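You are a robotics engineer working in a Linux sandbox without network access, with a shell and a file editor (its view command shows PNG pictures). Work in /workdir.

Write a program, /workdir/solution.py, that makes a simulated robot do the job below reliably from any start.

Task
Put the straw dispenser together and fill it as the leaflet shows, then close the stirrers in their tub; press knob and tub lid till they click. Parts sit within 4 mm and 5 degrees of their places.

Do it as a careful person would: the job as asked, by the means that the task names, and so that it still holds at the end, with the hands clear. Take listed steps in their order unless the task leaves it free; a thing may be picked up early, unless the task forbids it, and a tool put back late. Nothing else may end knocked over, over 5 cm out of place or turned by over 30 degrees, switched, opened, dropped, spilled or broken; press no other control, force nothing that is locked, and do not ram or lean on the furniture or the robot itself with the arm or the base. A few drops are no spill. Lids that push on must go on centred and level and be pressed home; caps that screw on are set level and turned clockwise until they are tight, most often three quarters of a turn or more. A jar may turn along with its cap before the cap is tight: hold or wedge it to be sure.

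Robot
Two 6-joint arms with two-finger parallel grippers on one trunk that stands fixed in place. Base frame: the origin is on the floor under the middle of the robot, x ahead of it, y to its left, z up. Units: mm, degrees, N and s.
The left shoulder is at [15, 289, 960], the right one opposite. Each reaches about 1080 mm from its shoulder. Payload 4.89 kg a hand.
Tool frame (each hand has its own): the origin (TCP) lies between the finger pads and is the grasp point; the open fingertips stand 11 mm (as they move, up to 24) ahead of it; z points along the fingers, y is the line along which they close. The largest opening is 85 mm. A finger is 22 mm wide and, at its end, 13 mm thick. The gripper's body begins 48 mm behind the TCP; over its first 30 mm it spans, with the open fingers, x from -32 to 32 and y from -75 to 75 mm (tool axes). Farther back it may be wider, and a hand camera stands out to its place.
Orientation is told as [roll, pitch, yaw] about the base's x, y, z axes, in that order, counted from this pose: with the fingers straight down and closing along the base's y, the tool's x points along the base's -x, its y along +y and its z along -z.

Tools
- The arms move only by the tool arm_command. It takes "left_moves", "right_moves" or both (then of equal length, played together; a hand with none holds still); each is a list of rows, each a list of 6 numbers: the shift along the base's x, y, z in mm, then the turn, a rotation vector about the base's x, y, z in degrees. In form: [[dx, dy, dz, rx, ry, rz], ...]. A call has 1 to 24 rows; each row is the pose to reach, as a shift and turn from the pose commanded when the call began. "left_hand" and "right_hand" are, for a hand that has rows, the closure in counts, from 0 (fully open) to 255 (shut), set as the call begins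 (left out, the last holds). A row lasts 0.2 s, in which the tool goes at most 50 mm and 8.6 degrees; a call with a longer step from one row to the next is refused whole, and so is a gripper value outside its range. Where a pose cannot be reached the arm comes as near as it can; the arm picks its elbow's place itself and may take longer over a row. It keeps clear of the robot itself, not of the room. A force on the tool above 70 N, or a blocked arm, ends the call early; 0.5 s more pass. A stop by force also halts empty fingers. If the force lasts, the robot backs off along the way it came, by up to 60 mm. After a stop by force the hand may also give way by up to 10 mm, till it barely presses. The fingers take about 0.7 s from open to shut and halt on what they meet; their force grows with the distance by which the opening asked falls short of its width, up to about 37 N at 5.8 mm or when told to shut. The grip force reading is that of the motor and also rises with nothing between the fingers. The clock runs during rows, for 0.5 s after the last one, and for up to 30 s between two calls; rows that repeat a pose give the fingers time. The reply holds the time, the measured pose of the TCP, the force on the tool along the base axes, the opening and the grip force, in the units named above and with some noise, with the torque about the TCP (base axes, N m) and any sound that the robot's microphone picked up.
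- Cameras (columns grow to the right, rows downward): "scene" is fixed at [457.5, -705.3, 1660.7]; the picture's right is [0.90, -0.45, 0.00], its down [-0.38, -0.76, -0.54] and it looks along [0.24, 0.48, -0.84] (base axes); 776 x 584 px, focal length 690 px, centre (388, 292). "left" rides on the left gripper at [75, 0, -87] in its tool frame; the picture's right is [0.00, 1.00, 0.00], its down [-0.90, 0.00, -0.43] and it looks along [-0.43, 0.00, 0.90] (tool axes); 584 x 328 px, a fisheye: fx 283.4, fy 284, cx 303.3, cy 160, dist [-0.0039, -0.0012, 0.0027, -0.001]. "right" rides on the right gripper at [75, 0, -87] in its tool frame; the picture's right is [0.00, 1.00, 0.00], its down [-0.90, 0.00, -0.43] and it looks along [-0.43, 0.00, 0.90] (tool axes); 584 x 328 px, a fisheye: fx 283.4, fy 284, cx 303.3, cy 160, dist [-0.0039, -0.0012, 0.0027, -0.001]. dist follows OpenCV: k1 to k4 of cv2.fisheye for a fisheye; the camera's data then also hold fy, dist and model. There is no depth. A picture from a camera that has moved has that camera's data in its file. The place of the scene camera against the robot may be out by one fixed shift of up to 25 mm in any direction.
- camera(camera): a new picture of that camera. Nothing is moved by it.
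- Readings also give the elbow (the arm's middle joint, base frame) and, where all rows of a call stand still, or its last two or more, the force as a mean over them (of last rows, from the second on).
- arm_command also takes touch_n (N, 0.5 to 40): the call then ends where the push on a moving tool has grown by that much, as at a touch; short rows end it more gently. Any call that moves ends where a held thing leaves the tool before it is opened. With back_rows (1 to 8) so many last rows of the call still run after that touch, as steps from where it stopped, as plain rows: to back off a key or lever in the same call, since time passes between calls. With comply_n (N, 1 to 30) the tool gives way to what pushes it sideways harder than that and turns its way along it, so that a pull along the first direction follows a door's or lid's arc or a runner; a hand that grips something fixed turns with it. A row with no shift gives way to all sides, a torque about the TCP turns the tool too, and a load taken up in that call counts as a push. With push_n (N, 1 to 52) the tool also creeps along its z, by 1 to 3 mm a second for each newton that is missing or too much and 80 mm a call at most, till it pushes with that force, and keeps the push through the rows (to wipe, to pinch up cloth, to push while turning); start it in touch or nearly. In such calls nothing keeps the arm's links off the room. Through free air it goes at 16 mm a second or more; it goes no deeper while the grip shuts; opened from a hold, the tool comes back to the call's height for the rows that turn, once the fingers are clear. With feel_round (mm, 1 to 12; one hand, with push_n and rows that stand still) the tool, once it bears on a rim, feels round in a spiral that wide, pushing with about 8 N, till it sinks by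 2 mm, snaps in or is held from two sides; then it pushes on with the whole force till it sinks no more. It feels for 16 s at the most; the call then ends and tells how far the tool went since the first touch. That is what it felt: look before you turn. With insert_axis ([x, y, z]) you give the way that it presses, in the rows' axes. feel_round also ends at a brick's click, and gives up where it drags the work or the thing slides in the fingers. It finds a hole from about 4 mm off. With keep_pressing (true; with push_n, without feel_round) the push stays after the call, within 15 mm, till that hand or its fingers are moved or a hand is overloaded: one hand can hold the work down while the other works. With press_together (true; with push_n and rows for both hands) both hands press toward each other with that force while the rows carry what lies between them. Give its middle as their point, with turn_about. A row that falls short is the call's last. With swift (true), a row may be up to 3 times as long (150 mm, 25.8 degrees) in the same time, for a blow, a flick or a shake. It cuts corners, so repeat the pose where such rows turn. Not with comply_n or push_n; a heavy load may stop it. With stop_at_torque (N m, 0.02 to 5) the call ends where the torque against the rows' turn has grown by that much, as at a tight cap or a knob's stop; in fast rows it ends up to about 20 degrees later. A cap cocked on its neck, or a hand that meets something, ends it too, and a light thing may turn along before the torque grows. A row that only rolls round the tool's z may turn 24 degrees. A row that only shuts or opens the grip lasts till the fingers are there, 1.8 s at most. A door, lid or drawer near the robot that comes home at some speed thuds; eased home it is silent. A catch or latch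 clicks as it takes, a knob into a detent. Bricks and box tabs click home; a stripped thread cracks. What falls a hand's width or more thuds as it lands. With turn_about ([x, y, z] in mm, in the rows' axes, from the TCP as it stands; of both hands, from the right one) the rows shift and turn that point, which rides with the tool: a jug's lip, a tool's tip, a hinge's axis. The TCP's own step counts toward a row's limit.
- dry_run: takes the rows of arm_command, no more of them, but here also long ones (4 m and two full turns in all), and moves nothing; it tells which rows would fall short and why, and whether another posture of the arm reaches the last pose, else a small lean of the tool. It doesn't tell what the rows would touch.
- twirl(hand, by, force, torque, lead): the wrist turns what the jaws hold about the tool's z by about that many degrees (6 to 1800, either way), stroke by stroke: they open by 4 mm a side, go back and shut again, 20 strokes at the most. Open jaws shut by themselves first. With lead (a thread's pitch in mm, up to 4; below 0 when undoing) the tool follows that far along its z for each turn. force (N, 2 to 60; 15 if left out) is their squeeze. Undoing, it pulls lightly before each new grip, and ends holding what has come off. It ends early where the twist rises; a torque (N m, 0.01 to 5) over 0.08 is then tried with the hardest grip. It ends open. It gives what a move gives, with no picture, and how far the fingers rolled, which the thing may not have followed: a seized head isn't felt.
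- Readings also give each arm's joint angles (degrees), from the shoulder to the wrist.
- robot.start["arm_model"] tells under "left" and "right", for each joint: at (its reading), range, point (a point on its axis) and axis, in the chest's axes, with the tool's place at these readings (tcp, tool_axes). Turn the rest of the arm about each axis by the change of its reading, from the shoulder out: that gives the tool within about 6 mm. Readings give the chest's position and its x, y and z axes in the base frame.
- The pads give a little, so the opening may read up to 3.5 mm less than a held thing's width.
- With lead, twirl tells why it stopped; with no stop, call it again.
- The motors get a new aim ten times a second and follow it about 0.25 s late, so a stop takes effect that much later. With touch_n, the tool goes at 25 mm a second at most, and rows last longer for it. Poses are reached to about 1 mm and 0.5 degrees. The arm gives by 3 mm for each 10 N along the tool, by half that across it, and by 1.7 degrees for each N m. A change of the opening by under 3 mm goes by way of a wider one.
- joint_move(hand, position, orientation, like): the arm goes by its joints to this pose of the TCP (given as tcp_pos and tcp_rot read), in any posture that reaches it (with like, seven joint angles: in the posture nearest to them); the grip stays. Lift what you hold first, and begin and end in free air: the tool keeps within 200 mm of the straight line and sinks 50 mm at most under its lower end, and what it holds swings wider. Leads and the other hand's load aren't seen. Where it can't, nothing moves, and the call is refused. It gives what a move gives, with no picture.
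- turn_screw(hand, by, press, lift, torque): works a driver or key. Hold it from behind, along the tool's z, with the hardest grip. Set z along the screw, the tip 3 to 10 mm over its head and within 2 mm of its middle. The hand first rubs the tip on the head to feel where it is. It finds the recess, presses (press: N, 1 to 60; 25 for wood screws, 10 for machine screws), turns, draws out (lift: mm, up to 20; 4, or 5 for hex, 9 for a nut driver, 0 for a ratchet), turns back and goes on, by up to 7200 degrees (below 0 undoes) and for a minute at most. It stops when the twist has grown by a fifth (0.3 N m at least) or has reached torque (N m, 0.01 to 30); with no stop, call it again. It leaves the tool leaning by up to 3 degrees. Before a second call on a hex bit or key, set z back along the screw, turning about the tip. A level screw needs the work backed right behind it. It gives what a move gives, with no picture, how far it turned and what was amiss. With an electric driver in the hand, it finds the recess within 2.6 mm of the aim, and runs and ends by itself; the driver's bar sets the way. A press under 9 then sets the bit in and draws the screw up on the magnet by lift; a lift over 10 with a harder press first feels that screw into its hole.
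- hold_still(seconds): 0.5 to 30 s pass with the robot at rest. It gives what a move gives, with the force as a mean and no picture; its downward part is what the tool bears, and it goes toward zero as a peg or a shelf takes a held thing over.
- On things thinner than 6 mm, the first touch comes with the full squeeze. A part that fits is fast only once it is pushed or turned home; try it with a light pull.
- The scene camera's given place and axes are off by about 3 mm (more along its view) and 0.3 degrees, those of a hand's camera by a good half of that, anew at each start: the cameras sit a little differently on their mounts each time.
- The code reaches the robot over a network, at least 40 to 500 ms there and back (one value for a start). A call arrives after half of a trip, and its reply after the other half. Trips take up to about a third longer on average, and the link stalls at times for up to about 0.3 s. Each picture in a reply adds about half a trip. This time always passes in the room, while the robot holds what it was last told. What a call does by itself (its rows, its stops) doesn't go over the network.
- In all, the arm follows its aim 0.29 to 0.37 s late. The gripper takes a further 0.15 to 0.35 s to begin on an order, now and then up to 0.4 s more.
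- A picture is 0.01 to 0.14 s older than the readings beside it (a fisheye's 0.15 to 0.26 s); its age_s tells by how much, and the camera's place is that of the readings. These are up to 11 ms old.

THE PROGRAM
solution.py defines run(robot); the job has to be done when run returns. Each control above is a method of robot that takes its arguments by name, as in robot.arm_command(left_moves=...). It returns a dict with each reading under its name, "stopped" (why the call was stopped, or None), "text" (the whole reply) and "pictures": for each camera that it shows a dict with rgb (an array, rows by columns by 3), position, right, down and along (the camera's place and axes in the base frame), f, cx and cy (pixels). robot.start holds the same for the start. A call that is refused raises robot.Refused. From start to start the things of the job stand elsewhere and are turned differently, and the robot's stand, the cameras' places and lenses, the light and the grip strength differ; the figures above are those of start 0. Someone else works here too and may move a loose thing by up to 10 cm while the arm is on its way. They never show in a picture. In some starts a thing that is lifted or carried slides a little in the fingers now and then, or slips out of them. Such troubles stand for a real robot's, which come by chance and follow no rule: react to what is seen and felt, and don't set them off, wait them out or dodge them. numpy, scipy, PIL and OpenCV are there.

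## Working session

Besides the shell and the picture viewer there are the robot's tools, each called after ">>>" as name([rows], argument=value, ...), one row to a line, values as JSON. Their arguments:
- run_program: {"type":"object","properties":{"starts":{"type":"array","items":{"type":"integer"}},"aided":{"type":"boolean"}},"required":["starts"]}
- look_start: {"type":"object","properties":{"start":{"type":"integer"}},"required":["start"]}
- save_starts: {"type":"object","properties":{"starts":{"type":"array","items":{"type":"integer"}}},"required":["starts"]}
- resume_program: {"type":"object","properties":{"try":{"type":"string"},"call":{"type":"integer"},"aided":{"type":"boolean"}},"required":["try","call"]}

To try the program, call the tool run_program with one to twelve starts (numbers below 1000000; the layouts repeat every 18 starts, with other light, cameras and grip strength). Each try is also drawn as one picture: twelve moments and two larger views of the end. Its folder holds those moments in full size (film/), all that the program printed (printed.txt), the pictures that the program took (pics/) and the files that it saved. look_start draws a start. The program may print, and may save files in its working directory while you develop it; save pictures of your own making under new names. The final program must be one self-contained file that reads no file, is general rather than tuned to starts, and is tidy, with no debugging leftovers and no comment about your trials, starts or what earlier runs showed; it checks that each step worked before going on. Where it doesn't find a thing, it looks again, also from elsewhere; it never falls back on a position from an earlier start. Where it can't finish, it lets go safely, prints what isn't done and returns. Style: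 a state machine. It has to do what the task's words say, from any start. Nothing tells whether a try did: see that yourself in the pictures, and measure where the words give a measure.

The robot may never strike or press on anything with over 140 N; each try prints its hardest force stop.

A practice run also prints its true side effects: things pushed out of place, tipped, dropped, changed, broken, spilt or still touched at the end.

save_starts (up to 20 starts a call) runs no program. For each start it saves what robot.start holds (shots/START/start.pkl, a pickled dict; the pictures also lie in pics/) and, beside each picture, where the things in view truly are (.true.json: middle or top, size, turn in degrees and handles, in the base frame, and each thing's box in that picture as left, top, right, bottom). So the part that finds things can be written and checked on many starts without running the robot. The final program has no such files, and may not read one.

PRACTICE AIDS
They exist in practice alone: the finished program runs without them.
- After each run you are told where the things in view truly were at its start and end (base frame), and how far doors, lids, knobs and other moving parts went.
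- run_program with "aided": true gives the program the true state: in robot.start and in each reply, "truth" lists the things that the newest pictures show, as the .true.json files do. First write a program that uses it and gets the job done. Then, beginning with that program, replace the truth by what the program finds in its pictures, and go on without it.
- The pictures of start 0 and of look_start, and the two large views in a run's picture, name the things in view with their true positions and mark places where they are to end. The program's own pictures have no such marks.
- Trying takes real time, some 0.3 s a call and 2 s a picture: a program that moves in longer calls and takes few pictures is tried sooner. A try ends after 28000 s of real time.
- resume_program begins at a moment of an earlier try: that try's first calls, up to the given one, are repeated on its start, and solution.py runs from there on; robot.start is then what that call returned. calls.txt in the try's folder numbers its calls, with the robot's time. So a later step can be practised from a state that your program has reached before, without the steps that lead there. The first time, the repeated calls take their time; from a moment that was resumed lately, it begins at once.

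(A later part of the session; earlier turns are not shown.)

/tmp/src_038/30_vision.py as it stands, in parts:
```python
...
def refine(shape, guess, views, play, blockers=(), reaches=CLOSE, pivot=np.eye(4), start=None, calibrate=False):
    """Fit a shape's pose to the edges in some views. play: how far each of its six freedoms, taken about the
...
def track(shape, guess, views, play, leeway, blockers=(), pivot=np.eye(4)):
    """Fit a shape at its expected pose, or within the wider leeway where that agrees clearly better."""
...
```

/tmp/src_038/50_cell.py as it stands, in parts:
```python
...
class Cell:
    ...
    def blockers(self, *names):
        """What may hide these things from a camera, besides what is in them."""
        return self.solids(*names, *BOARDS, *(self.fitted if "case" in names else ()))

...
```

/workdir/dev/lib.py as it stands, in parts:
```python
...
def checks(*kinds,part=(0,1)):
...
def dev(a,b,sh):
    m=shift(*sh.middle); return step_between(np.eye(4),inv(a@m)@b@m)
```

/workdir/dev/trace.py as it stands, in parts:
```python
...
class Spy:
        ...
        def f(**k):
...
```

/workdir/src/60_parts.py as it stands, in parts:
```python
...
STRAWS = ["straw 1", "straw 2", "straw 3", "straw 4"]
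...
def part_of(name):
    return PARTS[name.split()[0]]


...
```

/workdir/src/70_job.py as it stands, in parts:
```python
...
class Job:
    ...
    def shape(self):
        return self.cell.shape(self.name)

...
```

```bash
cd /workdir; cat src/30_vision.py; cat src/50_cell.py
```

```text
# ---------------------------------------------------------------- seeing

def sample(image, uv):
    uv = (uv - 0.5).astype(np.float32)
    return cv2.remap(image, uv[..., 0], uv[..., 1], cv2.INTER_LINEAR, borderMode=cv2.BORDER_REPLICATE)


def hidden(points, eye, solids):
    """Which points have one of the solids between them and the eye."""
    if not solids:
        return np.zeros(len(points), bool)
    frames, halves = (np.array(column) for column in zip(*solids))
    start = frames[:, :3, :3].transpose(0, 2, 1) @ (np.c_[points.T, eye] - frames[:, :3, 3:])
    start, ray, halves = start[..., :-1], start[..., -1:] - start[..., :-1] + 1e-9, halves[..., None] - 0.6
    enter, leave = (-halves - start) / ray, (halves - start) / ray
    near, far = np.minimum(enter, leave).max(1), np.maximum(enter, leave).min(1)
    return np.any((far > np.maximum(near, 0)) & (near < 1), 0)


class Lens:
    """What is learnt about a hand camera: the colour of white and the error of its mount."""

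    def __init__(self):
        self.white = None
        self.mount = np.zeros(6)
        self.certainty = np.diag(1 / np.array([2, 2, 3.5, 0.25, 0.25, 0.25]) ** 2)


class View:
    """A hand camera's picture, with the parts that the gripper hides masked."""

    def __init__(self, picture, lens, tool, opening, others=()):
        self.lens, self.tool, self.others = lens, tool, list(others)
        self.given = shift(*picture["position"])
        self.given[:3, :3] = np.c_[picture["right"], picture["down"], picture["along"]]
        self.focal = np.array([picture["f"], picture.get("fy", picture["f"])])
        self.centre = np.array([picture["cx"], picture["cy"]])
        self.dist = np.r_[np.asarray(picture["dist"])[::-1], 1]
        rgb = picture["rgb"].astype(np.float32)
        self.free = self.unmasked(rgb.shape[:2], opening)
        if lens.white is None:
            pixels = rgb[self.free > 0]
            low, high = np.percentile(pixels.sum(1), [72, 92])
            lens.white = np.median(pixels[(pixels.sum(1) >= low) & (pixels.sum(1) <= high)], 0)
        self.image = cv2.GaussianBlur(rgb / lens.white, (0, 0), 0.6)

    @property
    def frame(self):
        return self.given @ twist(self.lens.mount)

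    def project(self, points):
        local = place(inv(self.frame), points)
        radius = np.hypot(local[..., 0], local[..., 1]) + 1e-9
        angle = np.minimum(np.arctan2(radius, local[..., 2]), 1.5)
        scale = angle * np.polyval(self.dist, angle ** 2) / radius
        return self.centre + self.focal * local[..., :2] * scale[..., None]

    def unmasked(self, size, opening):
        rows, columns = np.mgrid[:size[0], :size[1]]
        free = (norm((np.dstack([columns, rows]) - self.centre) / self.focal) < 0.97).astype(np.uint8)
        for solid in hand_solids(opening)[:11]:
            uv = self.project(place(self.tool, wire([solid], 12)))
            cv2.fillConvexPoly(free, cv2.convexHull(uv.astype(np.int32)), 0)
        return cv2.erode(free, np.ones((11, 11), np.uint8), borderValue=0).astype(np.float32)

    def displaced(self, T):
        """The same camera, moved by T."""
        view = copy.copy(self)
        view.given, view.tool = T @ self.given, T @ self.tool
        return view

    def edges(self, shape, T, blockers=(), outline=None):
        """The outline of a shape at pose T as far as this view can show it, in base coordinates."""
        eye = self.frame[:3, 3]
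        rows = (outline or shape.outline_at(T))(place(inv(T), eye))
        if not len(rows):
            return rows
        rows = np.c_[place(T, rows[:, :3]), rows[:, 3:6] @ T[:3, :3].T, place(T, rows[:, 6:9]), rows[:, 9:]]
        solids = list(blockers) + self.others + moved(T, shape.hiders)
        clear = sample(self.free, self.project(rows[None, :, :3]))[0] > 0.9
        end_on = norm(np.cross(rows[:, 3:6], unit(rows[:, :3] - eye))) < 0.25
        return rows[clear & ~end_on & ~hidden(rows[:, :3], eye, solids)]

    def normals(self, rows):
        """Picture points of edge rows with their tangents and inward normals."""
        uv = self.project(rows[..., :3])
        tangent = unit(self.project(rows[..., :3] + 0.1 * rows[..., 3:6]) - uv)
        normal = tangent[..., ::-1] * [-1, 1]
        inwards = np.sum((self.project(rows[..., :3] + 0.1 * unit(rows[..., 6:9] - rows[..., :3])) - uv) * normal, -1)
        return uv, tangent, normal * np.where(inwards < 0, -1, 1)[..., None]

    def leverage(self, rows, frame):
        """By how many pixels each edge point moves along its normal for the six freedoms of a frame."""
        uv, _, normal = self.normals(rows)
        slope = np.stack([np.sum((self.project(rows[:, :3] + 0.1 * e) - uv) * normal, 1) for e in np.eye(3)], 1) * 10
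        torque = np.radians(np.cross(rows[:, :3] - frame[:3, 3], slope))
        return np.c_[slope @ frame[:3, :3], torque @ frame[:3, :3]]


def response(step, colour):
    """How well steps in the picture agree with the expected colour steps."""
    return np.where(np.any(colour != 0, -1), np.sum(step * colour, -1), norm(step) / np.sqrt(3))


def tinted(pixels, colour):
    """How far (0 to 1) pixels have the colour that is expected on the inner side of their edge."""
    excess = np.where(colour.max(-1) < 0, 0.62 - pixels.max(-1), np.sum((pixels - 0.5) * colour, -1))
    return np.where(colour.any(-1), np.clip(excess / 0.14, 0, 1), 1)


def match_edges(view, rows, reach):
    """For each edge point the offset, in pixels along its normal, of the likeliest step, and its strength."""
    uv, tangent, normal = view.normals(rows)
    offsets = np.arange(-reach - 1, reach + 1.01, 0.25)
    across = uv[:, None] + offsets[:, None] * normal[:, None]
    profile = np.mean([sample(view.image, across + k * tangent[:, None]) for k in (-1.5, 0, 1.5)], 0)
    slope = response(profile[:, 4:] - profile[:, :-4], rows[:, None, 9:]) / (0.3 + 0.7 * profile.mean((1, 2))[:, None])
    offsets = offsets[3:-3]
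    before, here, after = slope[:, :-2], slope[:, 1:-1], slope[:, 2:]
    peak = (here >= after) & (here > before) & (here > 0.012)
    merit = np.where(peak, np.sqrt(np.abs(here)) * np.exp(-(offsets / reach) ** 2), 0)
    best = np.arange(len(rows)), merit.argmax(1)
    offset = offsets[best[1]] + 0.125 * (before - after)[best] / np.minimum((before - 2 * here + after)[best], -1e-9)
    return uv, normal, np.where(peak[best], offset, reach), np.where(peak[best], here[best], 0)


class Fit:
    """A pose, and the share of the outline that the pictures bear out."""

    def __init__(self, pose, agreeing, count):
        self.pose, self.share, self.merit = pose, agreeing / (count + 3), agreeing - 0.4 * count


CLOSE = (5, 3.5, 2.5, 2, 1.5, 1.5)
ROUGH = (8, 5, 3.5, 2.5, 2, 2)
PATIENT = (8, 8, 5, 5, 3.5, 3.5, 2.5, 2.5, 2, 2, 1.5, 1.5)


def refine(shape, guess, views, play, blockers=(), reaches=CLOSE, pivot=np.eye(4), start=None, calibrate=False):
    """Fit a shape's pose to the edges in some views. play: how far each of its six freedoms, taken about the
    pivot, may be off. With calibrate, the mounts of the cameras are fitted along with it."""
    lenses = list({id(view.lens): view.lens for view in views}.values()) if calibrate else []
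    mounts = [lens.mount.copy() for lens in lenses]
    prior = np.zeros((6 + 6 * len(lenses),) * 2)
    prior[:6, :6] = np.diag(1 / np.maximum(play, 1e-3) ** 2)
    for k, lens in enumerate(lenses, 1):
        prior[6 * k:6 * k + 6, 6 * k:6 * k + 6] = lens.certainty
    T = guess if start is None else start
    for reach in reaches:
        errors = [step_between(np.eye(4), inv(guess @ pivot) @ T @ pivot)]
        errors += [lens.mount - mount for lens, mount in zip(lenses, mounts)]
        information, pull, agreeing, count = prior.copy(), -prior @ np.concatenate(errors), 0, 0
        for view in views:
            rows = view.edges(shape, T, blockers)
            if not len(rows):
                continue
            uv, normal, offset, strength = match_edges(view, rows, reach)
            jacobian = np.hstack([view.leverage(rows, T @ pivot)]
                                 + [-view.leverage(rows, view.frame) * (lens is view.lens) for lens in lenses])
            weight = np.minimum(strength / 0.06, 1) / (1 + (offset / (0.3 * reach)) ** 2)
            information += jacobian.T @ (jacobian * weight[:, None])
            pull += jacobian.T @ (offset * weight)
            tint = tinted(sample(view.image, (uv + (offset[:, None] + 2) * normal)[None])[0], rows[:, 9:])
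            agreeing += np.sum((np.abs(offset) < 0.7 * reach) * np.minimum(strength / 0.025, 1) * tint)
            count += len(rows)
        change = np.linalg.solve(information, pull)
        T = T @ pivot @ twist(change[:6]) @ inv(pivot)
        for k, lens in enumerate(lenses, 1):
            lens.mount = lens.mount + change[6 * k:6 * k + 6]
    covariance = np.linalg.inv(information)
    for k, lens in enumerate(lenses, 1):
        lens.certainty = np.linalg.inv(covariance[6 * k:6 * k + 6, 6 * k:6 * k + 6])
    return Fit(T, agreeing, count)


def evidence(shape, T, views, blockers):
    """How clearly the views show the piece that tells one end of a shape from the other."""
    total = 0
    for view in views if shape.telltale else ():
        rows = view.edges(shape, T, blockers, shape.telltale)
        if len(rows):
            _, _, offset, strength = match_edges(view, rows, 2.5)
            total += np.sum(np.minimum(strength, 0.2) * (np.abs(offset) < 1.5))
    return total


def refine_either_way(shape, guess, views, blockers=(), reaches=CLOSE):
    """The best of the fits from a guess and from the poses that look much like it."""
    play = shape.play_at(guess)
    fits = [refine(shape, shape.laid(guess), views, play, blockers, reaches)]
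    fits += [refine(shape, shape.laid(fits[0].pose @ T), views, play, blockers, reaches) for T in shape.lookalikes]
    if shape.toppled(guess):
        fits.append(refine(shape, scatter(shape, guess, views, 1.5 * play, blockers), views, play, blockers))
    return max(fits, key=lambda fit: fit.merit + 100 * evidence(shape, fit.pose, views, blockers))


def scatter(shape, guess, views, play, blockers=(), pivot=np.eye(4)):
    """Try many poses around a guess, closing in on the one whose outline lies best on edges."""
    random = np.random.default_rng(0)
    best, play, frame = np.zeros(6), np.asarray(play, float), guess @ pivot
    for width, blur, tries in ((1.0, 4.0, 1500), (0.35, 2.5, 500), (0.15, 1.5, 400), (0.06, 1.0, 300)):
        trials = best + random.normal(size=(tries, 6)) * play * width
        trials[0] = best
        spin = frame[:3, :3] @ Rotation.from_rotvec(trials[:, 3:], degrees=True).as_matrix()
        origin, back = place(frame, trials[:, :3])[:, None], inv(frame @ twist(best))
        score = -0.02 * np.sum((trials / np.maximum(play, 1e-3)) ** 2, 1)
        for view in views:
            rows = view.edges(shape, frame @ twist(best) @ inv(pivot), blockers)
            rows = rows[::len(rows) // 90 + 1]
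            if not len(rows):
                continue
            local = place(back, rows[:, :3]), rows[:, 3:6] @ back[:3, :3].T, place(back, rows[:, 6:9])
            points, directions, inside = (vectors @ spin.transpose(0, 2, 1) for vectors in local)
            uv, _, normal = view.normals(np.concatenate([points + origin, directions, inside + origin], -1))
            image = cv2.GaussianBlur(view.image, (0, 0), 0.6 * blur)
            inner, outer = sample(image, uv + blur * normal), sample(image, uv - blur * normal)
            contrast = response(inner - outer, rows[:, 9:]) / (0.3 + 0.35 * (inner + outer).mean(-1))
            score += np.mean(np.tanh(contrast / 0.25) * sample(view.free, uv), 1) / len(views)
        best = trials[score.argmax()]
    return frame @ twist(best) @ inv(pivot)


def track(shape, guess, views, play, leeway, blockers=(), pivot=np.eye(4)):
    """Fit a shape at its expected pose, or within the wider leeway where that agrees clearly better."""
    widely = functools.partial(refine, shape, guess, views, leeway, blockers, pivot=pivot)
    fits = [widely(start=scatter(shape, guess, views, leeway, blockers, pivot)), widely(ROUGH)]
    fits += [widely(start=fits[0].pose @ shift(x)) for x in (-8, -4, 4, 8) if shape.slim]
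    far = max(fits, key=lambda fit: fit.share - 0.004 * apart(guess @ pivot, fit.pose @ pivot)[0])
    near = refine(shape, guess, views, play, blockers, pivot=pivot)
    return far if far.share > near.share + 0.06 else near


def search(shape, views, height, region, blockers, attitude, yaws, keep):
    """Look for a shape anywhere in a region (x0, x1, y0, y1), its origin at the given height.
    The outline is slid over views from above; returns (score, pose), the best first."""
    eye = place(inv(attitude), 2000 * Z)
    rows = shape.outline_at(attitude)(eye)
    rows = rows[~hidden(rows[:, :3], eye, shape.hiders)]
    points, inside = place(attitude, rows[:, :3]), place(attitude, rows[:, 6:9])
    normal = np.cross(rows[:, 3:6] @ attitude[:3, :3].T, Z)
    level = norm(normal) > 0.4
    normal = unit(normal) * np.where(np.sum(normal * (inside - points), 1) < 0, -1, 1)[:, None]
    points, normal, colours = points[level], normal[level], rows[level, 9:]
    radius, cell = norm(points[:, :2]).max(), 2.5 if shape.radius < 150 else 4
    low = np.array(region[::2]) - radius - 4 * cell
    size = [fft.next_fast_len(int(n)) for n in (np.array(region[1::2]) + radius + 4 * cell - low) / cell]
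    ground = np.stack(np.meshgrid(*(a + cell * np.arange(n) for a, n in zip(low, size)), indexing="ij"), -1)
    free = np.ones(size, np.uint8)
    for corners in (wire([solid], 500) for solid in blockers):
        if corners[:, 2].max() > BOARD + 4:
            cv2.fillConvexPoly(free, cv2.convexHull(((corners[:, :2] - low) / cell).astype(np.int32)[:, ::-1]), 0)
    kinds = np.c_[np.round(points[:, 2] / max(12, np.ptp(points[:, 2]) / 8)), colours]
    layers = []
    for kind in np.unique(kinds, axis=0):
        members = (kinds == kind).all(1)
        plane = np.dstack([ground, np.full(size, height + points[members, 2].mean())])
        total, weights = 0, 1e-3
        for view in views:
            uv = view.project(plane)
            flat = cv2.GaussianBlur(sample(view.image, uv), (0, 0), 0.8)
            dx, dy = np.gradient(flat, axis=(0, 1))
            gradient = (dx + 1j * dy) / (0.3 + 0.7 * flat.mean(-1, keepdims=True))
            if kind[1:].any():
                field = gradient @ kind[1:]
                field *= cv2.dilate(tinted(flat, kind[1:]), np.ones((5, 5))) / (np.abs(field) + 0.05)
            else:
                field = np.mean(gradient ** 2, -1)
                field = field / (np.abs(field) + 0.02 ** 2)
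            ray = view.frame[:3, 3] - plane
            weight = sample(view.free, uv) * (np.abs(ray[..., 2]) / norm(ray)) ** 6
            total, weights = total + weight * field, weights + weight
        layers.append((members, 1 if kind[1:].any() else 2, fft.fft2((free * total / weights).astype(np.complex64))))
    if yaws is None:
        period = 360 if shape.toppled(attitude) else 180 if shape.two_ended else max(shape.period, 1)
        yaws = np.arange(0, period, np.degrees(min(2.2 * cell / radius, 0.2)))
    best, best_yaw = np.full(size, -1.0), np.zeros(size)
    for yaw in yaws:
        spin, spectrum = np.exp(1j * np.radians(yaw)), 0
        for members, power, layer in layers:
            spots = (points[members, 0] + 1j * points[members, 1]) * spin / cell
            kernel = np.zeros(size, np.complex64)
            np.add.at(kernel, (np.round(spots.real).astype(int), np.round(spots.imag).astype(int)),
                      ((normal[members, 0] + 1j * normal[members, 1]) * spin) ** power)
            spectrum = spectrum + layer * fft.fft2(kernel).conj()
        score = fft.ifft2(spectrum).real / len(points)
        best_yaw[score > best] = yaw
        best = np.maximum(best, score)
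    best[((ground < region[::2]) | (ground > region[1::2])).any(-1)] = -1
    found = []
    for _ in range(keep):
        peak = np.unravel_index(best.argmax(), size)
        T = shift(*ground[peak], height) @ turn(z=best_yaw[peak]) @ attitude
        found.append((best[peak], T))
        offset = (ground - ground[peak]) @ turn(z=best_yaw[peak])[:2, :2]
        best[(np.abs(offset) < np.maximum(0.9 * np.abs(points[:, :2]).max(0), 9)).all(-1)] = -1
    return found


def find(shape, views, region, blockers=(), keep=4, yaws=None, hints=(), fallen=False):
    """Fits of a shape at different places in a region that no blocker takes up, the most convincing first."""
    postures = [(np.eye(4), level) for level in shape.levels]
    postures += shape.fallen.postures if fallen and shape.fallen else []
    guesses, fits = [(0.45, T) for T in hints], []
    for attitude, level in postures:
        guesses += search(shape, views, level, region, blockers, attitude, yaws, keep)
    for score, T in guesses:
        fit = refine_either_way(shape, T, views, blockers, ROUGH)
        if not blockers or gap(moved(fit.pose, shape.solids), blockers) > -6:
            fits.append((fit.share + 0.7 * score, fit))
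    distinct = []
    for _, fit in sorted(fits, key=lambda pair: -pair[0]):
        level_with = (moved(raised(other.pose, fit.pose[2, 3] - other.pose[2, 3]), shape.solids) for other in distinct)
        if all(gap(moved(fit.pose, shape.solids), solids) > 3 for solids in level_with):
            distinct.append(fit)
    return distinct


# ---------------------------------------------------------------- the room and ways through it

TABLE_TOP = box((300, -1200, 600), (1500, 1200, TABLE))
TRUNK = box((-250, -130, 0), (100, 130, 1100))
ROOM = [TABLE_TOP, TRUNK]
BOARDS = ["board 1", "board 2"]             # the right one and the left one
PLANKS = BOARDS + ["case"]                  # what a part may lie on, besides the table
NEIGHBOURS = {"board 1": box((-200, -800, 0), (500, -330, 230)),        # beyond the boards stand other people's things
              "board 2": box((-200, 330, 0), (500, 800, 230))}
GRIP_PLAY = (2, 1, 1, 0.5, 0.7, 1)          # how far a held thing may be off, in the tool's frame
GRIP_LEEWAY = (7, 1, 7, 0.5, 7, 1)          # and how far once it has slid
OVER_ALL = TABLE + 142          # nothing loose on the table is taller


def shape_of(name):
    return SHAPES.get(name) or SHAPES[name.split()[0]]


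def solids_at(poses):
    return [solid for name, T in poses.items() for solid in moved(T, shape_of(name).solids)]


def shoulder(side):
    return place(MIRRORS[side], SHOULDER)


def strain(side, T):
    """A cost for being far from the shoulder, or near the end of the arm's reach or of the wrist's roll."""
    q = joints_for(side, T)
    if q is None:
        return np.inf
    return 2 * max(0, 32 - q[2]) + max(0, abs(q[5]) - 155) + 0.01 * norm(T[:3, 3] - shoulder(side))


def within_reach(side, T, inwards=0):
    """Joint angles for the pose drawn towards the shoulder, at least by the given way, till it is in easy reach."""
    towards = unit((shoulder(side) - T[:3, 3]) * [1, 1, 0])
    for way in range(inwards, inwards + 300, 10):
        q = joints_for(side, shift(*way * towards) @ T)
        if q is not None and (q[2] > 22 or way == 0):
            return q
    return None


def clearance(side, T, opening, obstacles, carried=()):
    q = joints_for(side, T)
    if q is None:
        return -99.0
    return gap(moved(T, hand_solids(round(opening)) + list(carried)) + arm_solids(side, q), obstacles)


def route(side, start, goal, opening, obstacles, carried=(), floor=OVER_ALL, margin=16):
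    """Poses that lead up, across and down to the goal, no higher than need be; None if there is no way."""
    ends = [(T, clearance(side, T, opening, obstacles, carried)) for T in (start, goal)]

    def clear(T):
        wanted = min([margin] + [room - 1.5 + 0.12 * max(apart(T, end)[0] - 40, 0) for end, room in ends])
        return clearance(side, T, opening, obstacles, carried) >= wanted

    if joints_for(side, goal) is None:
        return None
    lowest = min(start[2, 3], goal[2, 3])
    if norm((goal - start)[:2, 3]) > 90:
        hanging = max(T[2, 3] - wire(moved(T, hand_solids(0)[:1] + list(carried)), 500)[:, 2].min() for T, _ in ends)
        lowest = max(lowest, floor + hanging)
    for level, inwards in sorted(itertools.product(range(0, 400, 20), (0, 60, 130, 220)), key=sum):
        a, b = (within_reach(side, raised(T, max(0, lowest + level - T[2, 3])), inwards) for T, _ in ends)
        if a is None or b is None:
            continue
        across = np.linspace(a, b, int(np.abs((b - a) * [3, 3, 2, 1, 1, 1]).max() / 8) + 2)
        path = [arm_frames(side, q)[-1] for q in across] + [goal]
        if all(clear(T) for T in paced([start] + path, 25)[::-1]):
            return path
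    return None


class Cell:
    """The robot, what is known about the things around it, and moves that keep clear of them."""

    def __init__(self, robot):
        self.robot, self.readings = robot, robot.start
        self.arms = {side: Arm(self, side) for side in MIRRORS}
        self.poses = {}             # things on the table, in the base frame
        self.fitted = {}            # parts that are in place, in the case's frame
        self.snags = []             # tool poses on the way to which the fingers met something
        self.clicked = False        # whether the part in turn has clicked home

    def call(self, name, **arguments):
        try:
            self.readings = getattr(self.robot, name)(**arguments)
        except self.robot.Refused as refusal:
            raise Trouble(f"a call was refused: {refusal}") from refusal
        self.clicked |= bool(re.search("heard:.*(click|snap)", self.readings["text"]))
        return self.readings

    def other(self, arm):
        return next(other for other in self.arms.values() if other is not arm)

    def solids(self, *without):
        things = dict(self.poses)
        if "case" in things:
            things.update({name: things["case"] @ T for name, T in self.fitted.items()})
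        solids = solids_at({name: T for name, T in things.items() if name not in without})
        return solids + [(things[name] @ frame, half) for name, (frame, half) in NEIGHBOURS.items() if name in things]

    def blockers(self, *names):
        """What may hide these things from a camera, besides what is in them."""
        return self.solids(*names, *BOARDS, *(self.fitted if "case" in names else ()))

    def shape(self, name):
        """A thing's shape, with what it may lie on; that of the case is partly hidden by what has been put into it."""
        shape = copy.copy(shape_of(name))
        shape.planks = [moved(T, SHAPES[under].solids)[0] for under, T in self.poses.items() if under in PLANKS]
        if name == "case":
            shape.hiders = shape.hiders + solids_at(self.fitted)
        return shape

    def obstacles(self, arm):
        other = self.other(arm)
        return self.solids() + ROOM + other.solids + moved(other.tool, other.carried)

    def route(self, arm, goal, width=None, margin=16):
        """A way that is clear both for the fingers as they are and as they will be."""
        floor = TABLE if arm.load == "case" else OVER_ALL
        opening = width or arm.opening
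        fingers = hand_solids(round(arm.opening))[:10] if abs(opening - arm.opening) > 2 else []
        return route(arm.side, arm.aim, goal, opening, self.obstacles(arm), arm.carried + fingers, floor, margin)

    def travel(self, arm, goal, width=None):
        path = self.route(arm, goal, width) or self.route(arm, goal, width, margin=6)
        if path is None:
            raise Trouble(f"no clear way for the {arm.side} arm")
        pace = (18, 4) if arm.load == "case" else (36, 6.5) if arm.load else (48, 8.2)
        arm.follow(path, *pace, width, rest=2)
        if not arm.load:
            arm.aim = stepped(arm.aim, 0.3 * step_between(arm.aim, arm.tool))

    def park(self, arm):
        goal = shift(*place(MIRRORS[arm.side], np.array([480.0, -480, 1060])))
        if apart(arm.aim, goal)[0] > 20:
            self.travel(arm, goal @ turn(z=np.clip(heading(arm.aim @ DOWN), -100, 100)) @ DOWN)

    def view(self, arm, point, yaw, height, aside=0.0):
        """A picture of a point, taken with the TCP about that high over it and the picture's width across yaw."""
        self.park(self.other(arm))
        obstacles = self.obstacles(arm)
        outwards = np.cross(unit((point - shoulder(arm.side)) * [1, 1, 0]), Z)
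        options = []
        for tilt, higher, extra in itertools.product((0, 15, 30, 45), (0, 40, 90, 150), range(-135, 181, 45)):
            sight = shift(*point) @ turn(*tilt * outwards) @ turn(z=yaw + extra)
            T = sight @ shift(15 + aside, 0, height + higher) @ DOWN
            q = joints_for(arm.side, T)
            if q is not None and q[2] > 20:
                cost = 2 * tilt + higher + 80 * abs(np.sin(np.radians(extra))) + 0.2 * np.abs(q - arm.joints).max()
                options.append((cost, T))
        for _, T in sorted(options, key=lambda option: option[0]):
            if clearance(arm.side, T, 85, obstacles) > 20 and self.route(arm, T, 85):
                self.travel(arm, T, 85)
                return arm.look()
        raise Trouble(f"the {arm.side} hand has no view of that place")

    def stand_by(self, holder, own_view, stops):
        """Bring the other hand to where its camera adds most to the holder's own view of its load,
        clear of the poses that the holder will pass. Returns whether there is such a place."""
        arm, shape, T = self.other(holder), shape_of(holder.load), holder.held
        obstacles, blockers = self.obstacles(arm), self.blockers() + holder.solids
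        for U in stops:
            q = joints_for(holder.side, U)
            obstacles += moved(U, hand_solids(85) + holder.carried) + ([] if q is None else arm_solids(holder.side, q))

        def information(view):
            rows = view.edges(shape, T, blockers if view is not own_view else ())
            leverage = view.leverage(rows, holder.tool)
            return leverage.T @ leverage

        known = information(own_view) + np.diag(1 / np.square(GRIP_LEEWAY))
        corners = place(inv(holder.grasp), shape.corners)
        weights = np.r_[1, 1, 1, np.radians(norm(np.cross(corners[:, None], np.eye(3))).max(0))] ** 2
        camera, options = place(inv(arm.open_view.tool), arm.open_view.frame[:3, 3]), []
        for yaw, tilt, distance in itertools.product(range(0, 360, 15), (45, 58, 70), (270, 340, 420)):
            sight = shift(*place(T, shape.middle)) @ turn(z=yaw) @ turn(y=-tilt) @ shift(z=distance)
            U = sight @ turn(y=24) @ DOWN @ shift(*-camera)
            if strain(arm.side, U) < 30 and clearance(arm.side, U, 85, obstacles) > 28:
                view = arm.open_view.displaced(U @ inv(arm.open_view.tool))
                view.others = []
                doubt = np.sqrt(np.diag(np.linalg.inv(known + information(view))) @ weights)
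                options.append((doubt + 0.04 * strain(arm.side, U), U))
        for _, U in sorted(options, key=lambda option: option[0])[:12]:
            if self.route(arm, U, 85):
                self.travel(arm, U, 85)
                return True
        return False
```

```bash
cd /workdir; cat src/20_shapes.py; ls /tmp/ck | wc -l
```

```text
# ---------------------------------------------------------------- what the things look like
# An outline is a table with a row for each edge point: its place, the edge's direction,
# a point on the inner side, and the colour step expected inwards (zero: any step will do).

ANY = (0.0, 0.0, 0.0)
DARK = (-0.15, -0.65, -0.2)
LIGHT = (0.4, 0.3, 0.3)
RED = (1.0, -0.5, -0.5)
YELLOW = (0.0, 1.0, -1.0)
TEAL = (-1.0, 0.3, 0.3)


def edge_rows(points, directions, inside, colour):
    rows = np.empty((len(points), 12))
    rows[:, :3], rows[:, 3:6], rows[:, 6:9], rows[:, 9:] = points, directions, inside, colour
    return rows


def line(a, b, colour=ANY, inwards=(0, 0, 0), pitch=5.0):
    a, b = np.array(a, float), np.array(b, float)
    count = max(2, int(norm(b - a) / pitch))
    points = a + (b - a) * ((np.arange(count) + 1) / (count + 1))[:, None]
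    return edge_rows(points, unit(b - a), points + inwards, colour)


def circle(centre, radius, axis=Z, colour=ANY, pitch=3.0):
    u = unit(np.cross(axis, Y))
    v = np.cross(axis, u)
    angle = np.linspace(0, 2 * np.pi, max(12, int(2 * np.pi * radius / pitch)), endpoint=False)[:, None]
    points = centre + radius * (np.cos(angle) * u + np.sin(angle) * v)
    return edge_rows(points, np.cos(angle) * v - np.sin(angle) * u, centre, colour)


def barrel(a, b, radius, eye, colour=ANY, radius_b=None, pitch=4.0, ends=(True, True)):
    """Silhouette of a cylinder or cone from a to b."""
    a, b = np.array(a, float), np.array(b, float)
    radius_b = radius_b or radius
    axis = unit(b - a)
    slope = (radius_b - radius) / norm(b - a)
    along = (eye - a) @ axis
    across = eye - a - along * axis
    edges = [np.empty((0, 12))]
    cos = (radius + slope * along) / (norm(across) + 1e-6)
    if abs(cos) < 1:
        for side in (1, -1):
            out = cos * unit(across) + side * np.sqrt(1 - cos * cos) * np.cross(axis, unit(across))
            edges.append(line(a + radius * out, b + radius_b * out, colour, -out, pitch))
    for centre, r, sign, wanted in ((a, radius, -1, ends[0]), (b, radius_b, 1, ends[1])):
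        if wanted:
            rim = circle(centre, r, axis, colour, min(pitch, 3.0))
            wall_seen = np.sum((unit(rim[:, :3] - centre) - slope * axis) * (eye - rim[:, :3]), 1) > 0
            rim[:, 6:9] = (a + b) / 2
            edges.append(rim[wall_seen != (sign * (eye - centre) @ axis > 0)])
    return np.vstack(edges)


def block(low, high, eye, colour=ANY, pitch=5.0, corner=0.0):
    """Silhouette of a box."""
    bounds = np.array([low, high], float)
    seen = np.array([eye < bounds[0], eye > bounds[1]])
    edges = [np.empty((0, 12))]
    for k, m, n in itertools.product(range(3), range(2), range(2)):
        i, j = (k + 1) % 3, (k + 2) % 3
        if seen[m, i] != seen[n, j] and bounds[1, k] - bounds[0, k] > 2 * corner + 2:
            ends, inwards = np.empty((2, 3)), np.zeros(3)
            ends[:, k], ends[:, i], ends[:, j] = bounds[:, k] + [corner, -corner], bounds[m, i], bounds[n, j]
            inwards[i], inwards[j] = 1 - 2 * m, 1 - 2 * n
            edges.append(line(*ends, colour, inwards, pitch))
    return np.vstack(edges)


def case_outline(eye):
    """Origin: on the table under the middle of the roller; x to the knob, y to the back."""
    edges = [line([-208, y, 6], [121, y, 6], pitch=7) for y in (-63.3, 61.9)]
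    edges += [line([x, -63, 6], [x, 62, 6]) for x in (-208.8, 121.3)]
    edges += [line([-112, y, 124.5], [112, y, 124.5], pitch=7) for y in (52.7, 54.9)]
    edges += [circle([-173, 13, 37], r, pitch=5) for r in (24.1, 26.1)]
    edges.append(line([-112, 52.7, 77.8], [112, 52.7, 77.8], DARK, -Y - Z))
    if eye[1] > 16 - 0.55 * (eye[2] - 57):
        edges.append(line([-112, 16, 57], [112, 16, 57], DARK, Y))
    for side in (1, -1):
        mirror = np.array([side, 1, 1])
        pieces = [([112, 16, 57], [112, 52.7, 77.8], DARK, -side * X), ([118, 54.9, 6], [118, 54.9, 124.5])]
        for x in (112, 118):
            pieces += [([x, 8.5, 124.5], [x, 53, 124.5]), ([x, -26, 124.5], [x, -8.5, 124.5]),
                       ([x, -27.8, 6], [x, -27.8, 123]), ([x, -4.45, 41], [x, -4.45, 117]),
                       ([x, 4.45, 41], [x, 4.45, 117])]
        pieces += [([112, y, 124.5], [118, y, 124.5], ANY, (0, 0, 0), 1.5) for y in (-8.5, 8.5)]
        for y, out in ((-23.4, -1), (-11.8, 1)):
            x = 112 if (eye[1] - y) * out > 0 else 108
            pieces.append(([x, y, 38], [x, y, 117], DARK, -out * Y))
        edges += [line(mirror * a, mirror * b, *rest) for a, b, *rest in pieces]
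    return np.vstack(edges)


def case_solids():
    solids = [((-208.8, -63.3, 0), (121.3, 61.9, 8)), ((-118, 52.7, 0), (118, 54.9, 124.5))]
    for x, channel in ((-118, -112), (112, 108)):
        solids += [((x, -27.8, 0), (x + 6, -4.5, 124)), ((x, 4.5, 0), (x + 6, 54.9, 124.5)),
                   ((x, -5, 0), (x + 6, 5, 40.4)), ((channel, -23.4, 36), (channel + 4, -11.8, 118))]
    ramp = shift(0, 16, 57) @ turn(x=29.5)
    return solids + [((-112, 0, -6), (112, 42, 0), ramp), ((-191, -5, 0), (-155, 31, 37))]


def trough_outline(eye):
    """From above, its inner walls show better than its foot, which blends with its shadow."""
    edges = [block((-103.1, -28.4, 0.5), (103.1, 28.4, 16.7), eye, DARK, pitch=3, corner=7.5)]
    if norm(eye) < 190:
        edges += [line([-96, 26.5 * side, 16.7], [96, 26.5 * side, 16.7], DARK, -side * Y, 3)
                  for side in (1, -1) if eye[1] * side < 10]
    elif eye[2] > norm(eye[:2]):
        edges = [edges[0][edges[0][:, 2] > 16]]
        for out, half, run, pitch in ((X, 101.3, 19 * Y, 2), (Y, 25.7, 94 * X, 3)):
            edges += [line(half * way + 2 * Z - run, half * way + 2 * Z + run, DARK, Z + way, pitch)
                      for way in (out, -out) if (half - eye @ way) / eye[2] > norm(eye) / 1000]
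    return np.vstack(edges)


def roller_outline(eye):
    return np.vstack([barrel(-107.3 * X, 107.3 * X, 14.6, eye, DARK, pitch=5),
                      barrel(113 * X, 121 * X, 3.9, eye, ANY, pitch=3, ends=(False, False)),
                      barrel(-121 * X, -113 * X, 3.9, eye, ANY, pitch=3, ends=(False, False))])


def long_axle_outline(eye):
    """Only a view from abeam tells it from the edge of the board."""
    rows = barrel(120 * X, 131 * X, 3.9, eye, LIGHT, pitch=1, ends=(False, False))
    return rows if abs(eye[0]) < 140 else rows[:0]


def knob_outline(eye):
    """The bore opens towards -x."""
    edges = [barrel(-6.6 * X, 7.4 * X, 15, eye, RED, pitch=2)]
    for x in (-6.6, 7.4):
        rim = circle(x * X, 15, X, RED, 2)
        rim[:, 6:9] = rim[:, :3] * [0, 1, 1]
        faces = np.sum(rim[:, 6:9] * (eye - rim[:, :3]), 1) > 0
        edges = [edges[0][np.abs(edges[0][:, 0] - x) > 0.01]] + edges[1:] + [rim[faces]]
    if unit(eye + 11.6 * X)[0] < -0.3:
        edges.append(circle(-11.6 * X, 4.6, X, DARK, 1.5))
    dark = barrel(-11.6 * X, 11 * X, 15, eye, DARK, pitch=2.5)
    return np.vstack(edges + [dark[np.abs(dark[:, 0] - 0.4) > 8]])


def window_outline(eye):
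    """Only the dark bar at its top shows well; its short ends get as much say as they need.
    From close above, the bar may be lighter than the inside of the case."""
    coarse, fine = (block((-99.7, -2.9, 72), (99.7, 2.9, 83), eye, DARK, pitch) for pitch in (3, 1))
    rows = np.vstack([coarse[coarse[:, 3] > 0.5], fine[fine[:, 3] < 0.5]])
    if 2.5 * abs(eye[1]) < eye[2] - 83 < 400:
        rows[rows[:, 2] > 82.9, 9:] = ANY
    return rows


def pane_outline(eye):
    """The window lying down, when its clear pane shows faintly."""
    corners = [(-111, 0, 72), (-111, 0, 0), (111, 0, 0), (111, 0, 72)]
    return np.vstack([window_outline(eye)] + [line(a, b, pitch=4) for a, b in zip(corners, corners[1:])])


def straw_outline(eye):
    return barrel(-98.5 * X, 98.5 * X, 5, eye, YELLOW)


def cover_outline(eye):
    edges = [barrel(35 * Z, 46 * Z, 11.8, eye, DARK, pitch=1.5)]
    across = np.linspace(-1, 1, 21)
    arch = np.c_[0 * across, 45.5 * across, 25 - 11.5 * across ** 2]
    slope = unit(np.gradient(arch, axis=0))
    seen = arch[np.cross(slope, eye - arch)[:, 0] > 0]
    edges += [line(point - 121 * X, point + 121 * X) for point in (*seen[:1], *seen[-1:])]
    for side in (1, -1):
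        edges.append(edge_rows(arch[1:-1] + 121.5 * side * X, slope[1:-1], 0, ANY))
        if eye[1] * side > 54:
            edges.append(line([-121, 45.5 * side, 0], [121, 45.5 * side, 0]))
        if eye[0] * side > 122:
            edges.append(line([121.5 * side, -45.5, 0], [121.5 * side, 45.5, 0]))
    return np.vstack(edges)


def hollow_outline(eye):
    """The cover overturned."""
    edges = [barrel(35 * Z, 46 * Z, 11.8, eye, DARK, pitch=1.5)] if abs(eye[1]) > -1.3 * eye[2] else []
    for side in (1, -1):
        edges += [line([-121, 46 * side, z], [121, 46 * side, z]) for z in ((0, 13) if abs(eye[1]) > 70 else (0,))]
        edges.append(line([121.5 * side, -46, 0], [121.5 * side, 46, 0], pitch=2))
    return np.vstack(edges)


def tub_outline(eye):
    return np.vstack([barrel(0 * Z, 114 * Z, 20.7, eye, radius_b=25.2, ends=(False, False)),
                      circle(118 * Z, 25.8, pitch=2), circle(0.5 * Z, 20.7, pitch=4)])


def bundle_outline(eye):
    abeam = abs(unit(eye - 57 * Z)[2]) < 0.45
    rows = barrel((0 if abeam else 18) * Z, 114 * Z, 11.8, eye, RED, pitch=2.5, ends=(abeam, True))
    return rows[(rows[:, 2] < 40) | (rows[:, 2] > 74)]


def lid_outline(eye):
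    return circle(12 * Z, 29.2, Z, LIGHT)


def board_outline(eye):
    return block((-159.5, -134.5, 0.5), (159.5, 134.5, 7.5), eye, TEAL, pitch=8, corner=6)


def leaflet_outline(eye):
    """Origin: the middle of its foot; x away from the robot."""
    top = np.array([138.0, 0, 263])
    edges = [line(-210 * Y + Z, 210 * Y + Z), line(top - 210 * Y, top + 210 * Y)]
    return np.vstack(edges + [line(y * Y, top + y * Y) for y in (-210, 210)])


def box(low, high, frame=np.eye(4)):
    """A solid: the pose of its middle and its half sizes."""
    low, high = np.array(low, float), np.array(high, float)
    return frame @ shift(*(low + high) / 2), (high - low) / 2


def round_solids(radius, low, high, frame=np.eye(4)):
    half = 0.92 * radius, 0.39 * radius
    return [((-half[0], -half[1], low), (half[0], half[1], high), frame @ turn(z=angle)) for angle in (0, 45, 90, 135)]


def tube_solids(radius, low, high):
    stave = (radius - 3, -0.4 * radius, low), (radius, 0.4 * radius, high)
    return [(*stave, turn(z=angle)) for angle in range(0, 360, 45)]


def wire(solids, pitch):
    """Points along the edges of solids."""
    points = []
    for frame, half in solids:
        for k, a, b in itertools.product(range(3), (-1, 1), (-1, 1)):
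            run = np.linspace(-1, 1, int(2 * half[k] / pitch) + 2)
            points.append(place(frame, np.roll(np.c_[run, a + 0 * run, b + 0 * run], k, 1) * half))
    return np.unique(np.vstack(points).round(1), axis=0)


def moved(T, solids):
    return [(T @ frame, half) for frame, half in solids]


def gap(these, those, enough=30.0):
    """A lower bound on the distance between two sets of solids, by separating axes."""
    (A, a), (B, b) = ([np.array(column) for column in zip(*solids)] for solids in (these, those))
    offset = B[None, :, :3, 3] - A[:, None, :3, 3]
    A, B = A[:, :3, :3].transpose(0, 2, 1), B[:, :3, :3].transpose(0, 2, 1)
    extent = (np.abs(A) * a[..., None]).sum(1)[:, None] + (np.abs(B) * b[..., None]).sum(1)
    i, j = np.nonzero((np.abs(offset) - extent).max(-1) < enough)
    axes = np.concatenate([A[i], B[j], unit(np.cross(A[i, :, None], B[j, None]).reshape(-1, 9, 3))], 1)
    spans = np.concatenate([A[i] * a[i, :, None], B[j] * b[j, :, None]], 1)
    distance = np.abs(axes @ offset[i, j, :, None])[..., 0] - np.abs(axes @ spans.transpose(0, 2, 1)).sum(-1)
    return distance.max(1).min(initial=enough)


# How a thing may lie once it has toppled: pairs of attitude and level, its play then, its outline if that differs,
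# and the turns that then leave it as good as it was.
Fallen = collections.namedtuple("Fallen", "postures play outline turns", defaults=[None, [np.eye(4)]])


class Shape:
    """levels: heights at which its origin may rest. play: how far a first sighting may be off in each freedom.
    period: the turn about z after which it is the same (0: round). two_ended: it looks much the same turned about.
    telltale: a piece of its outline that only one of its ends has. slim: it looks much the same shifted along itself.
    sole: half sizes of a flat underside, whose height and slant follow from the planks that it lies on.
    rolls: for what is round about x, the angles about it at which it may as well be taken to lie."""

    def __init__(self, outline, solids, levels, play, period=360, two_ended=False, telltale=None, slim=False,
                 hides_itself=False, fallen=None, sole=None, rolls=()):
        self.outline, self.solids = outline, [box(*solid) for solid in solids]
        self.levels, self.play, self.fallen = levels, np.array(play, float), fallen
        self.period, self.two_ended, self.telltale, self.slim = period, two_ended, telltale, slim
        self.lookalikes = [turn(z=180)] * two_ended + [shift(x) for x in (-15, -7, 0, 7, 15)] * slim
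        self.sole, self.planks, self.rolls = sole, [], rolls
        self.hiders = self.solids if hides_itself else []
        self.corners = wire(self.solids, 500)
        self.middle = (self.corners.min(0) + self.corners.max(0)) / 2
        self.radius = norm(self.corners[:, :2]).max()

    def toppled(self, T):
        return self.fallen is not None and lean(T) > 45

    def play_at(self, T):
        return np.array(self.fallen.play, float) if self.toppled(T) else self.play

    def outline_at(self, T):
        return self.toppled(T) and self.fallen.outline or self.outline

    def laid(self, T):
        """The pose in which it comes to lie at this spot."""
        if self.sole is None:
            return T
        flat = shift(*T[:2, 3]) @ turn(z=heading(T))
        grid = np.mgrid[-1:1:81j, -1:1:21j, 1:2].reshape(3, -1).T * [*self.sole, 1]
        ground = np.full(len(grid), TABLE)
        for frame, half in self.planks:
            ground[np.all(np.abs(place(inv(frame) @ flat, grid)[:, :2]) < half[:2] - 1, 1)] = BOARD
        along, across, height = optimize.linprog(Z, -grid, -ground, bounds=(None, None)).x
        return flat @ shift(z=height) @ turn(np.degrees(across), -np.degrees(along))

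    def twins(self, T):
        """The poses in which it takes up the same room and serves as well."""
        turns = self.fallen.turns if self.toppled(T) else [turn(x=angle) for angle in (0, *self.rolls)]
        return [T @ U @ turn(z=angle) for U in turns for angle in range(0, 360, self.period or 30)]


def gap_between(A, B, shape):
    """How far apart two poses of a shape are at its rim, leaving out turns that do not show."""
    period = 180 if shape.two_ended else shape.period or 1e-6
    turned = abs((heading(A) - heading(B) + period / 2) % period - period / 2)
    return norm((A - B)[:2, 3]) + np.radians(turned) * shape.radius


LYING = turn(y=90)
FLAT = (4, 4, 0, 0, 0, 2)
PLANK = (-160, -135, 0), (160, 135, 8)
SHAPES = {
    "case": Shape(case_outline, case_solids(), [TABLE], FLAT, hides_itself=True),
    "trough": Shape(trough_outline, [((-104, -29, 0), (104, 29, 2)), ((-104, -29, 0), (104, -26, 17)),
                                     ((-104, 26, 0), (104, 29, 17)), ((-104, -29, 0), (-101, 29, 17)),
                                     ((101, -29, 0), (104, 29, 17))], [TABLE + 5], (4, 4, 0.4, 0.2, 0.2, 3), 180,
                    slim=True, sole=(101, 26.5)),
    "roller": Shape(roller_outline, round_solids(15, -108, 108, LYING) + [((-122, -3, -3), (134, 3, 3))],
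                    [BOARD + 19, BOARD + 11], (4, 4, 2, 0, 1, 3), two_ended=True, telltale=long_axle_outline),
    "knob": Shape(knob_outline, round_solids(15, -12, 12, LYING), [BOARD + 16.5, TABLE + 15], (4, 4, 1, 0, 1, 10),
                  two_ended=True, rolls=(-12, 12, -22, 22),
                  fallen=Fallen([(turn(y=-90), TABLE + 16)], (3, 4, 4, 0, 1, 1),
                                turns=[turn(x=angle) for angle in range(0, 360, 30)])),
    "window": Shape(window_outline, [((-111, -1.5, 0), (111, 1.5, 83)), ((-100, -3, 72), (100, 3, 83))],
                    [BOARD + 1], (4, 4, 1.5, 0.3, 0.3, 3), 180, slim=True,
                    fallen=Fallen([(turn(x=90), BOARD), (turn(x=103), BOARD + 21), (turn(x=75), BOARD + 1)],
                                  (4, 4, 4, 4, 3, 2), pane_outline)),
    "straw": Shape(straw_outline, round_solids(5, -98.5, 98.5, LYING), [BOARD + 19, BOARD + 1], (4, 4, 3, 0, 1, 3), 180,
                   slim=True),
    "cover": Shape(cover_outline, [((-121.5, -46, 0), (121.5, 46, 13)), ((-121.5, -36, 0), (121.5, 36, 19)),
                                   ((-121.5, -22, 0), (121.5, 22, 24.5))] + round_solids(12, 35, 46),
                   [TABLE + 6], (4, 4, 3, 4, 4, 4), 180,
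                   fallen=Fallen([(turn(x=137), TABLE + 45), (turn(x=180), TABLE + 50)], (4, 4, 4, 5, 3, 3),
                                 hollow_outline)),
    "tub": Shape(tub_outline, round_solids(23, 0, 60) + tube_solids(25, 60, 118), [BOARD], (4, 4, 2, 0.5, 0.5, 0), 0,
                 fallen=Fallen([(turn(y=87.5), TABLE + 25)], (3, 4, 4, 4, 2, 0))),
    "bundle": Shape(bundle_outline, round_solids(12, 0, 114), [BOARD + 1], (4, 4, 1.5, 0.5, 0.5, 0), 0,
                    fallen=Fallen([(LYING, TABLE + 16)], (3, 4, 4, 4, 2, 0), turns=[np.eye(4), shift(z=114) @ DOWN])),
    "lid": Shape(lid_outline, round_solids(29.5, 0, 12), [TABLE + 6], (4, 4, 3, 8, 8, 0), 0),
    "board 1": Shape(board_outline, [PLANK] + [((-98, y, 0), (76, y + 17, 28)) for y in (-80, 63)], [TABLE], FLAT, 180),
    "board 2": Shape(board_outline, [PLANK] + [((6, y, 0), (24, y + 18, 32)) for y in (-87, 69)]
                     + round_solids(20, 0, 32, shift(-95)), [TABLE], FLAT, 180),
    "leaflet": Shape(leaflet_outline, [((0, -212, 0), (60, 212, 299), turn(y=27.7))], [TABLE], FLAT),
}


def fingertip(opening):
    """How far the fingertips stand ahead of the TCP."""
    return np.sqrt(57.2 ** 2 - (opening / 2 - 5.5) ** 2) - 32.7


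@functools.lru_cache(None)
def hand_solids(opening):
    """The gripper in its tool frame."""
    pad, tip = opening / 2, fingertip(opening)
    link = np.degrees(np.arcsin((pad - 5.5) / 57.2))
    finger = [((-11, pad, tip - 38), (11, pad + 6.5, tip)), ((-11, pad + 6, tip - 40), (11, pad + 13, tip - 6)),
              ((-13, pad + 2, tip - 57), (13, pad + 31, tip - 41)), ((-13, 59, -93), (13, 76, -35)),
              ((-19, -7, -6), (19, 7, 58), shift(0, 13, -81) @ turn(x=-link))]
    solids = [box(*b) for b in finger]
    body = [((-16, -22, -100), (16, 22, -49)), ((-20, -60, -100), (20, 60, -75)), ((-55, -18, -122), (-30, 18, -83)),
            ((-14, -17, -27), (14, 17, -1), shift(75, 0, -87) @ turn(y=-25.5))]
    return solids + moved(turn(z=180), solids) + [box(*b) for b in body + round_solids(38, -145, -99)]
36
```

```bash
cd /workdir; cp -r src /tmp/src_039; cat > dev/q.py <<'E'
exec(open('/workdir/dev/lib.py').read())
def test(cell,V,name):
    part=part_of(name); sh=cell.shape(name); rest=cell.poses['case']@part.rest; fr=sh.play>0; bl=cell.blockers(name,*STRAWS)
    near=refine(sh,rest,V,0.3*part.slack*fr,bl); tight=refine(sh,rest,V,0.1*part.slack*fr,bl); f=track(sh,rest,V,0.3*part.slack*fr,part.slack*fr,bl)
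    return dict(tight=tight.share,near=near.share,far=f.share,dt=dev(rest,tight.pose,sh),dn=dev(rest,near.pose,sh),df=dev(rest,f.pose,sh))
k=int(sys.argv[1]); out=[]
NEXT={'trough':'roller','roller':'window','window':'straw 1','straw 4':'cover','cover':'tub','tub':'bundle'}
for a,cell,V in checks(part=(k,2)):
    out.append((a['run'],a['name'],'seated',test(cell,V,a['name'])))
    if a['name'] in NEXT:
        cell.fitted[a['name']]=part_of(a['name']).rest; cell.poses.pop(a['name'],None)
        out.append((a['run'],NEXT[a['name']],'absent',test(cell,V,NEXT[a['name']])))
pickle.dump(out,open(f'/tmp/ckstat{k}.pkl','wb'))
E
export OMP_NUM_THREADS=1; time (python dev/q.py 0 & python dev/q.py 1; wait)
```

```text
real	5m44.282s
user	10m45.185s
sys	0m8.827s
```

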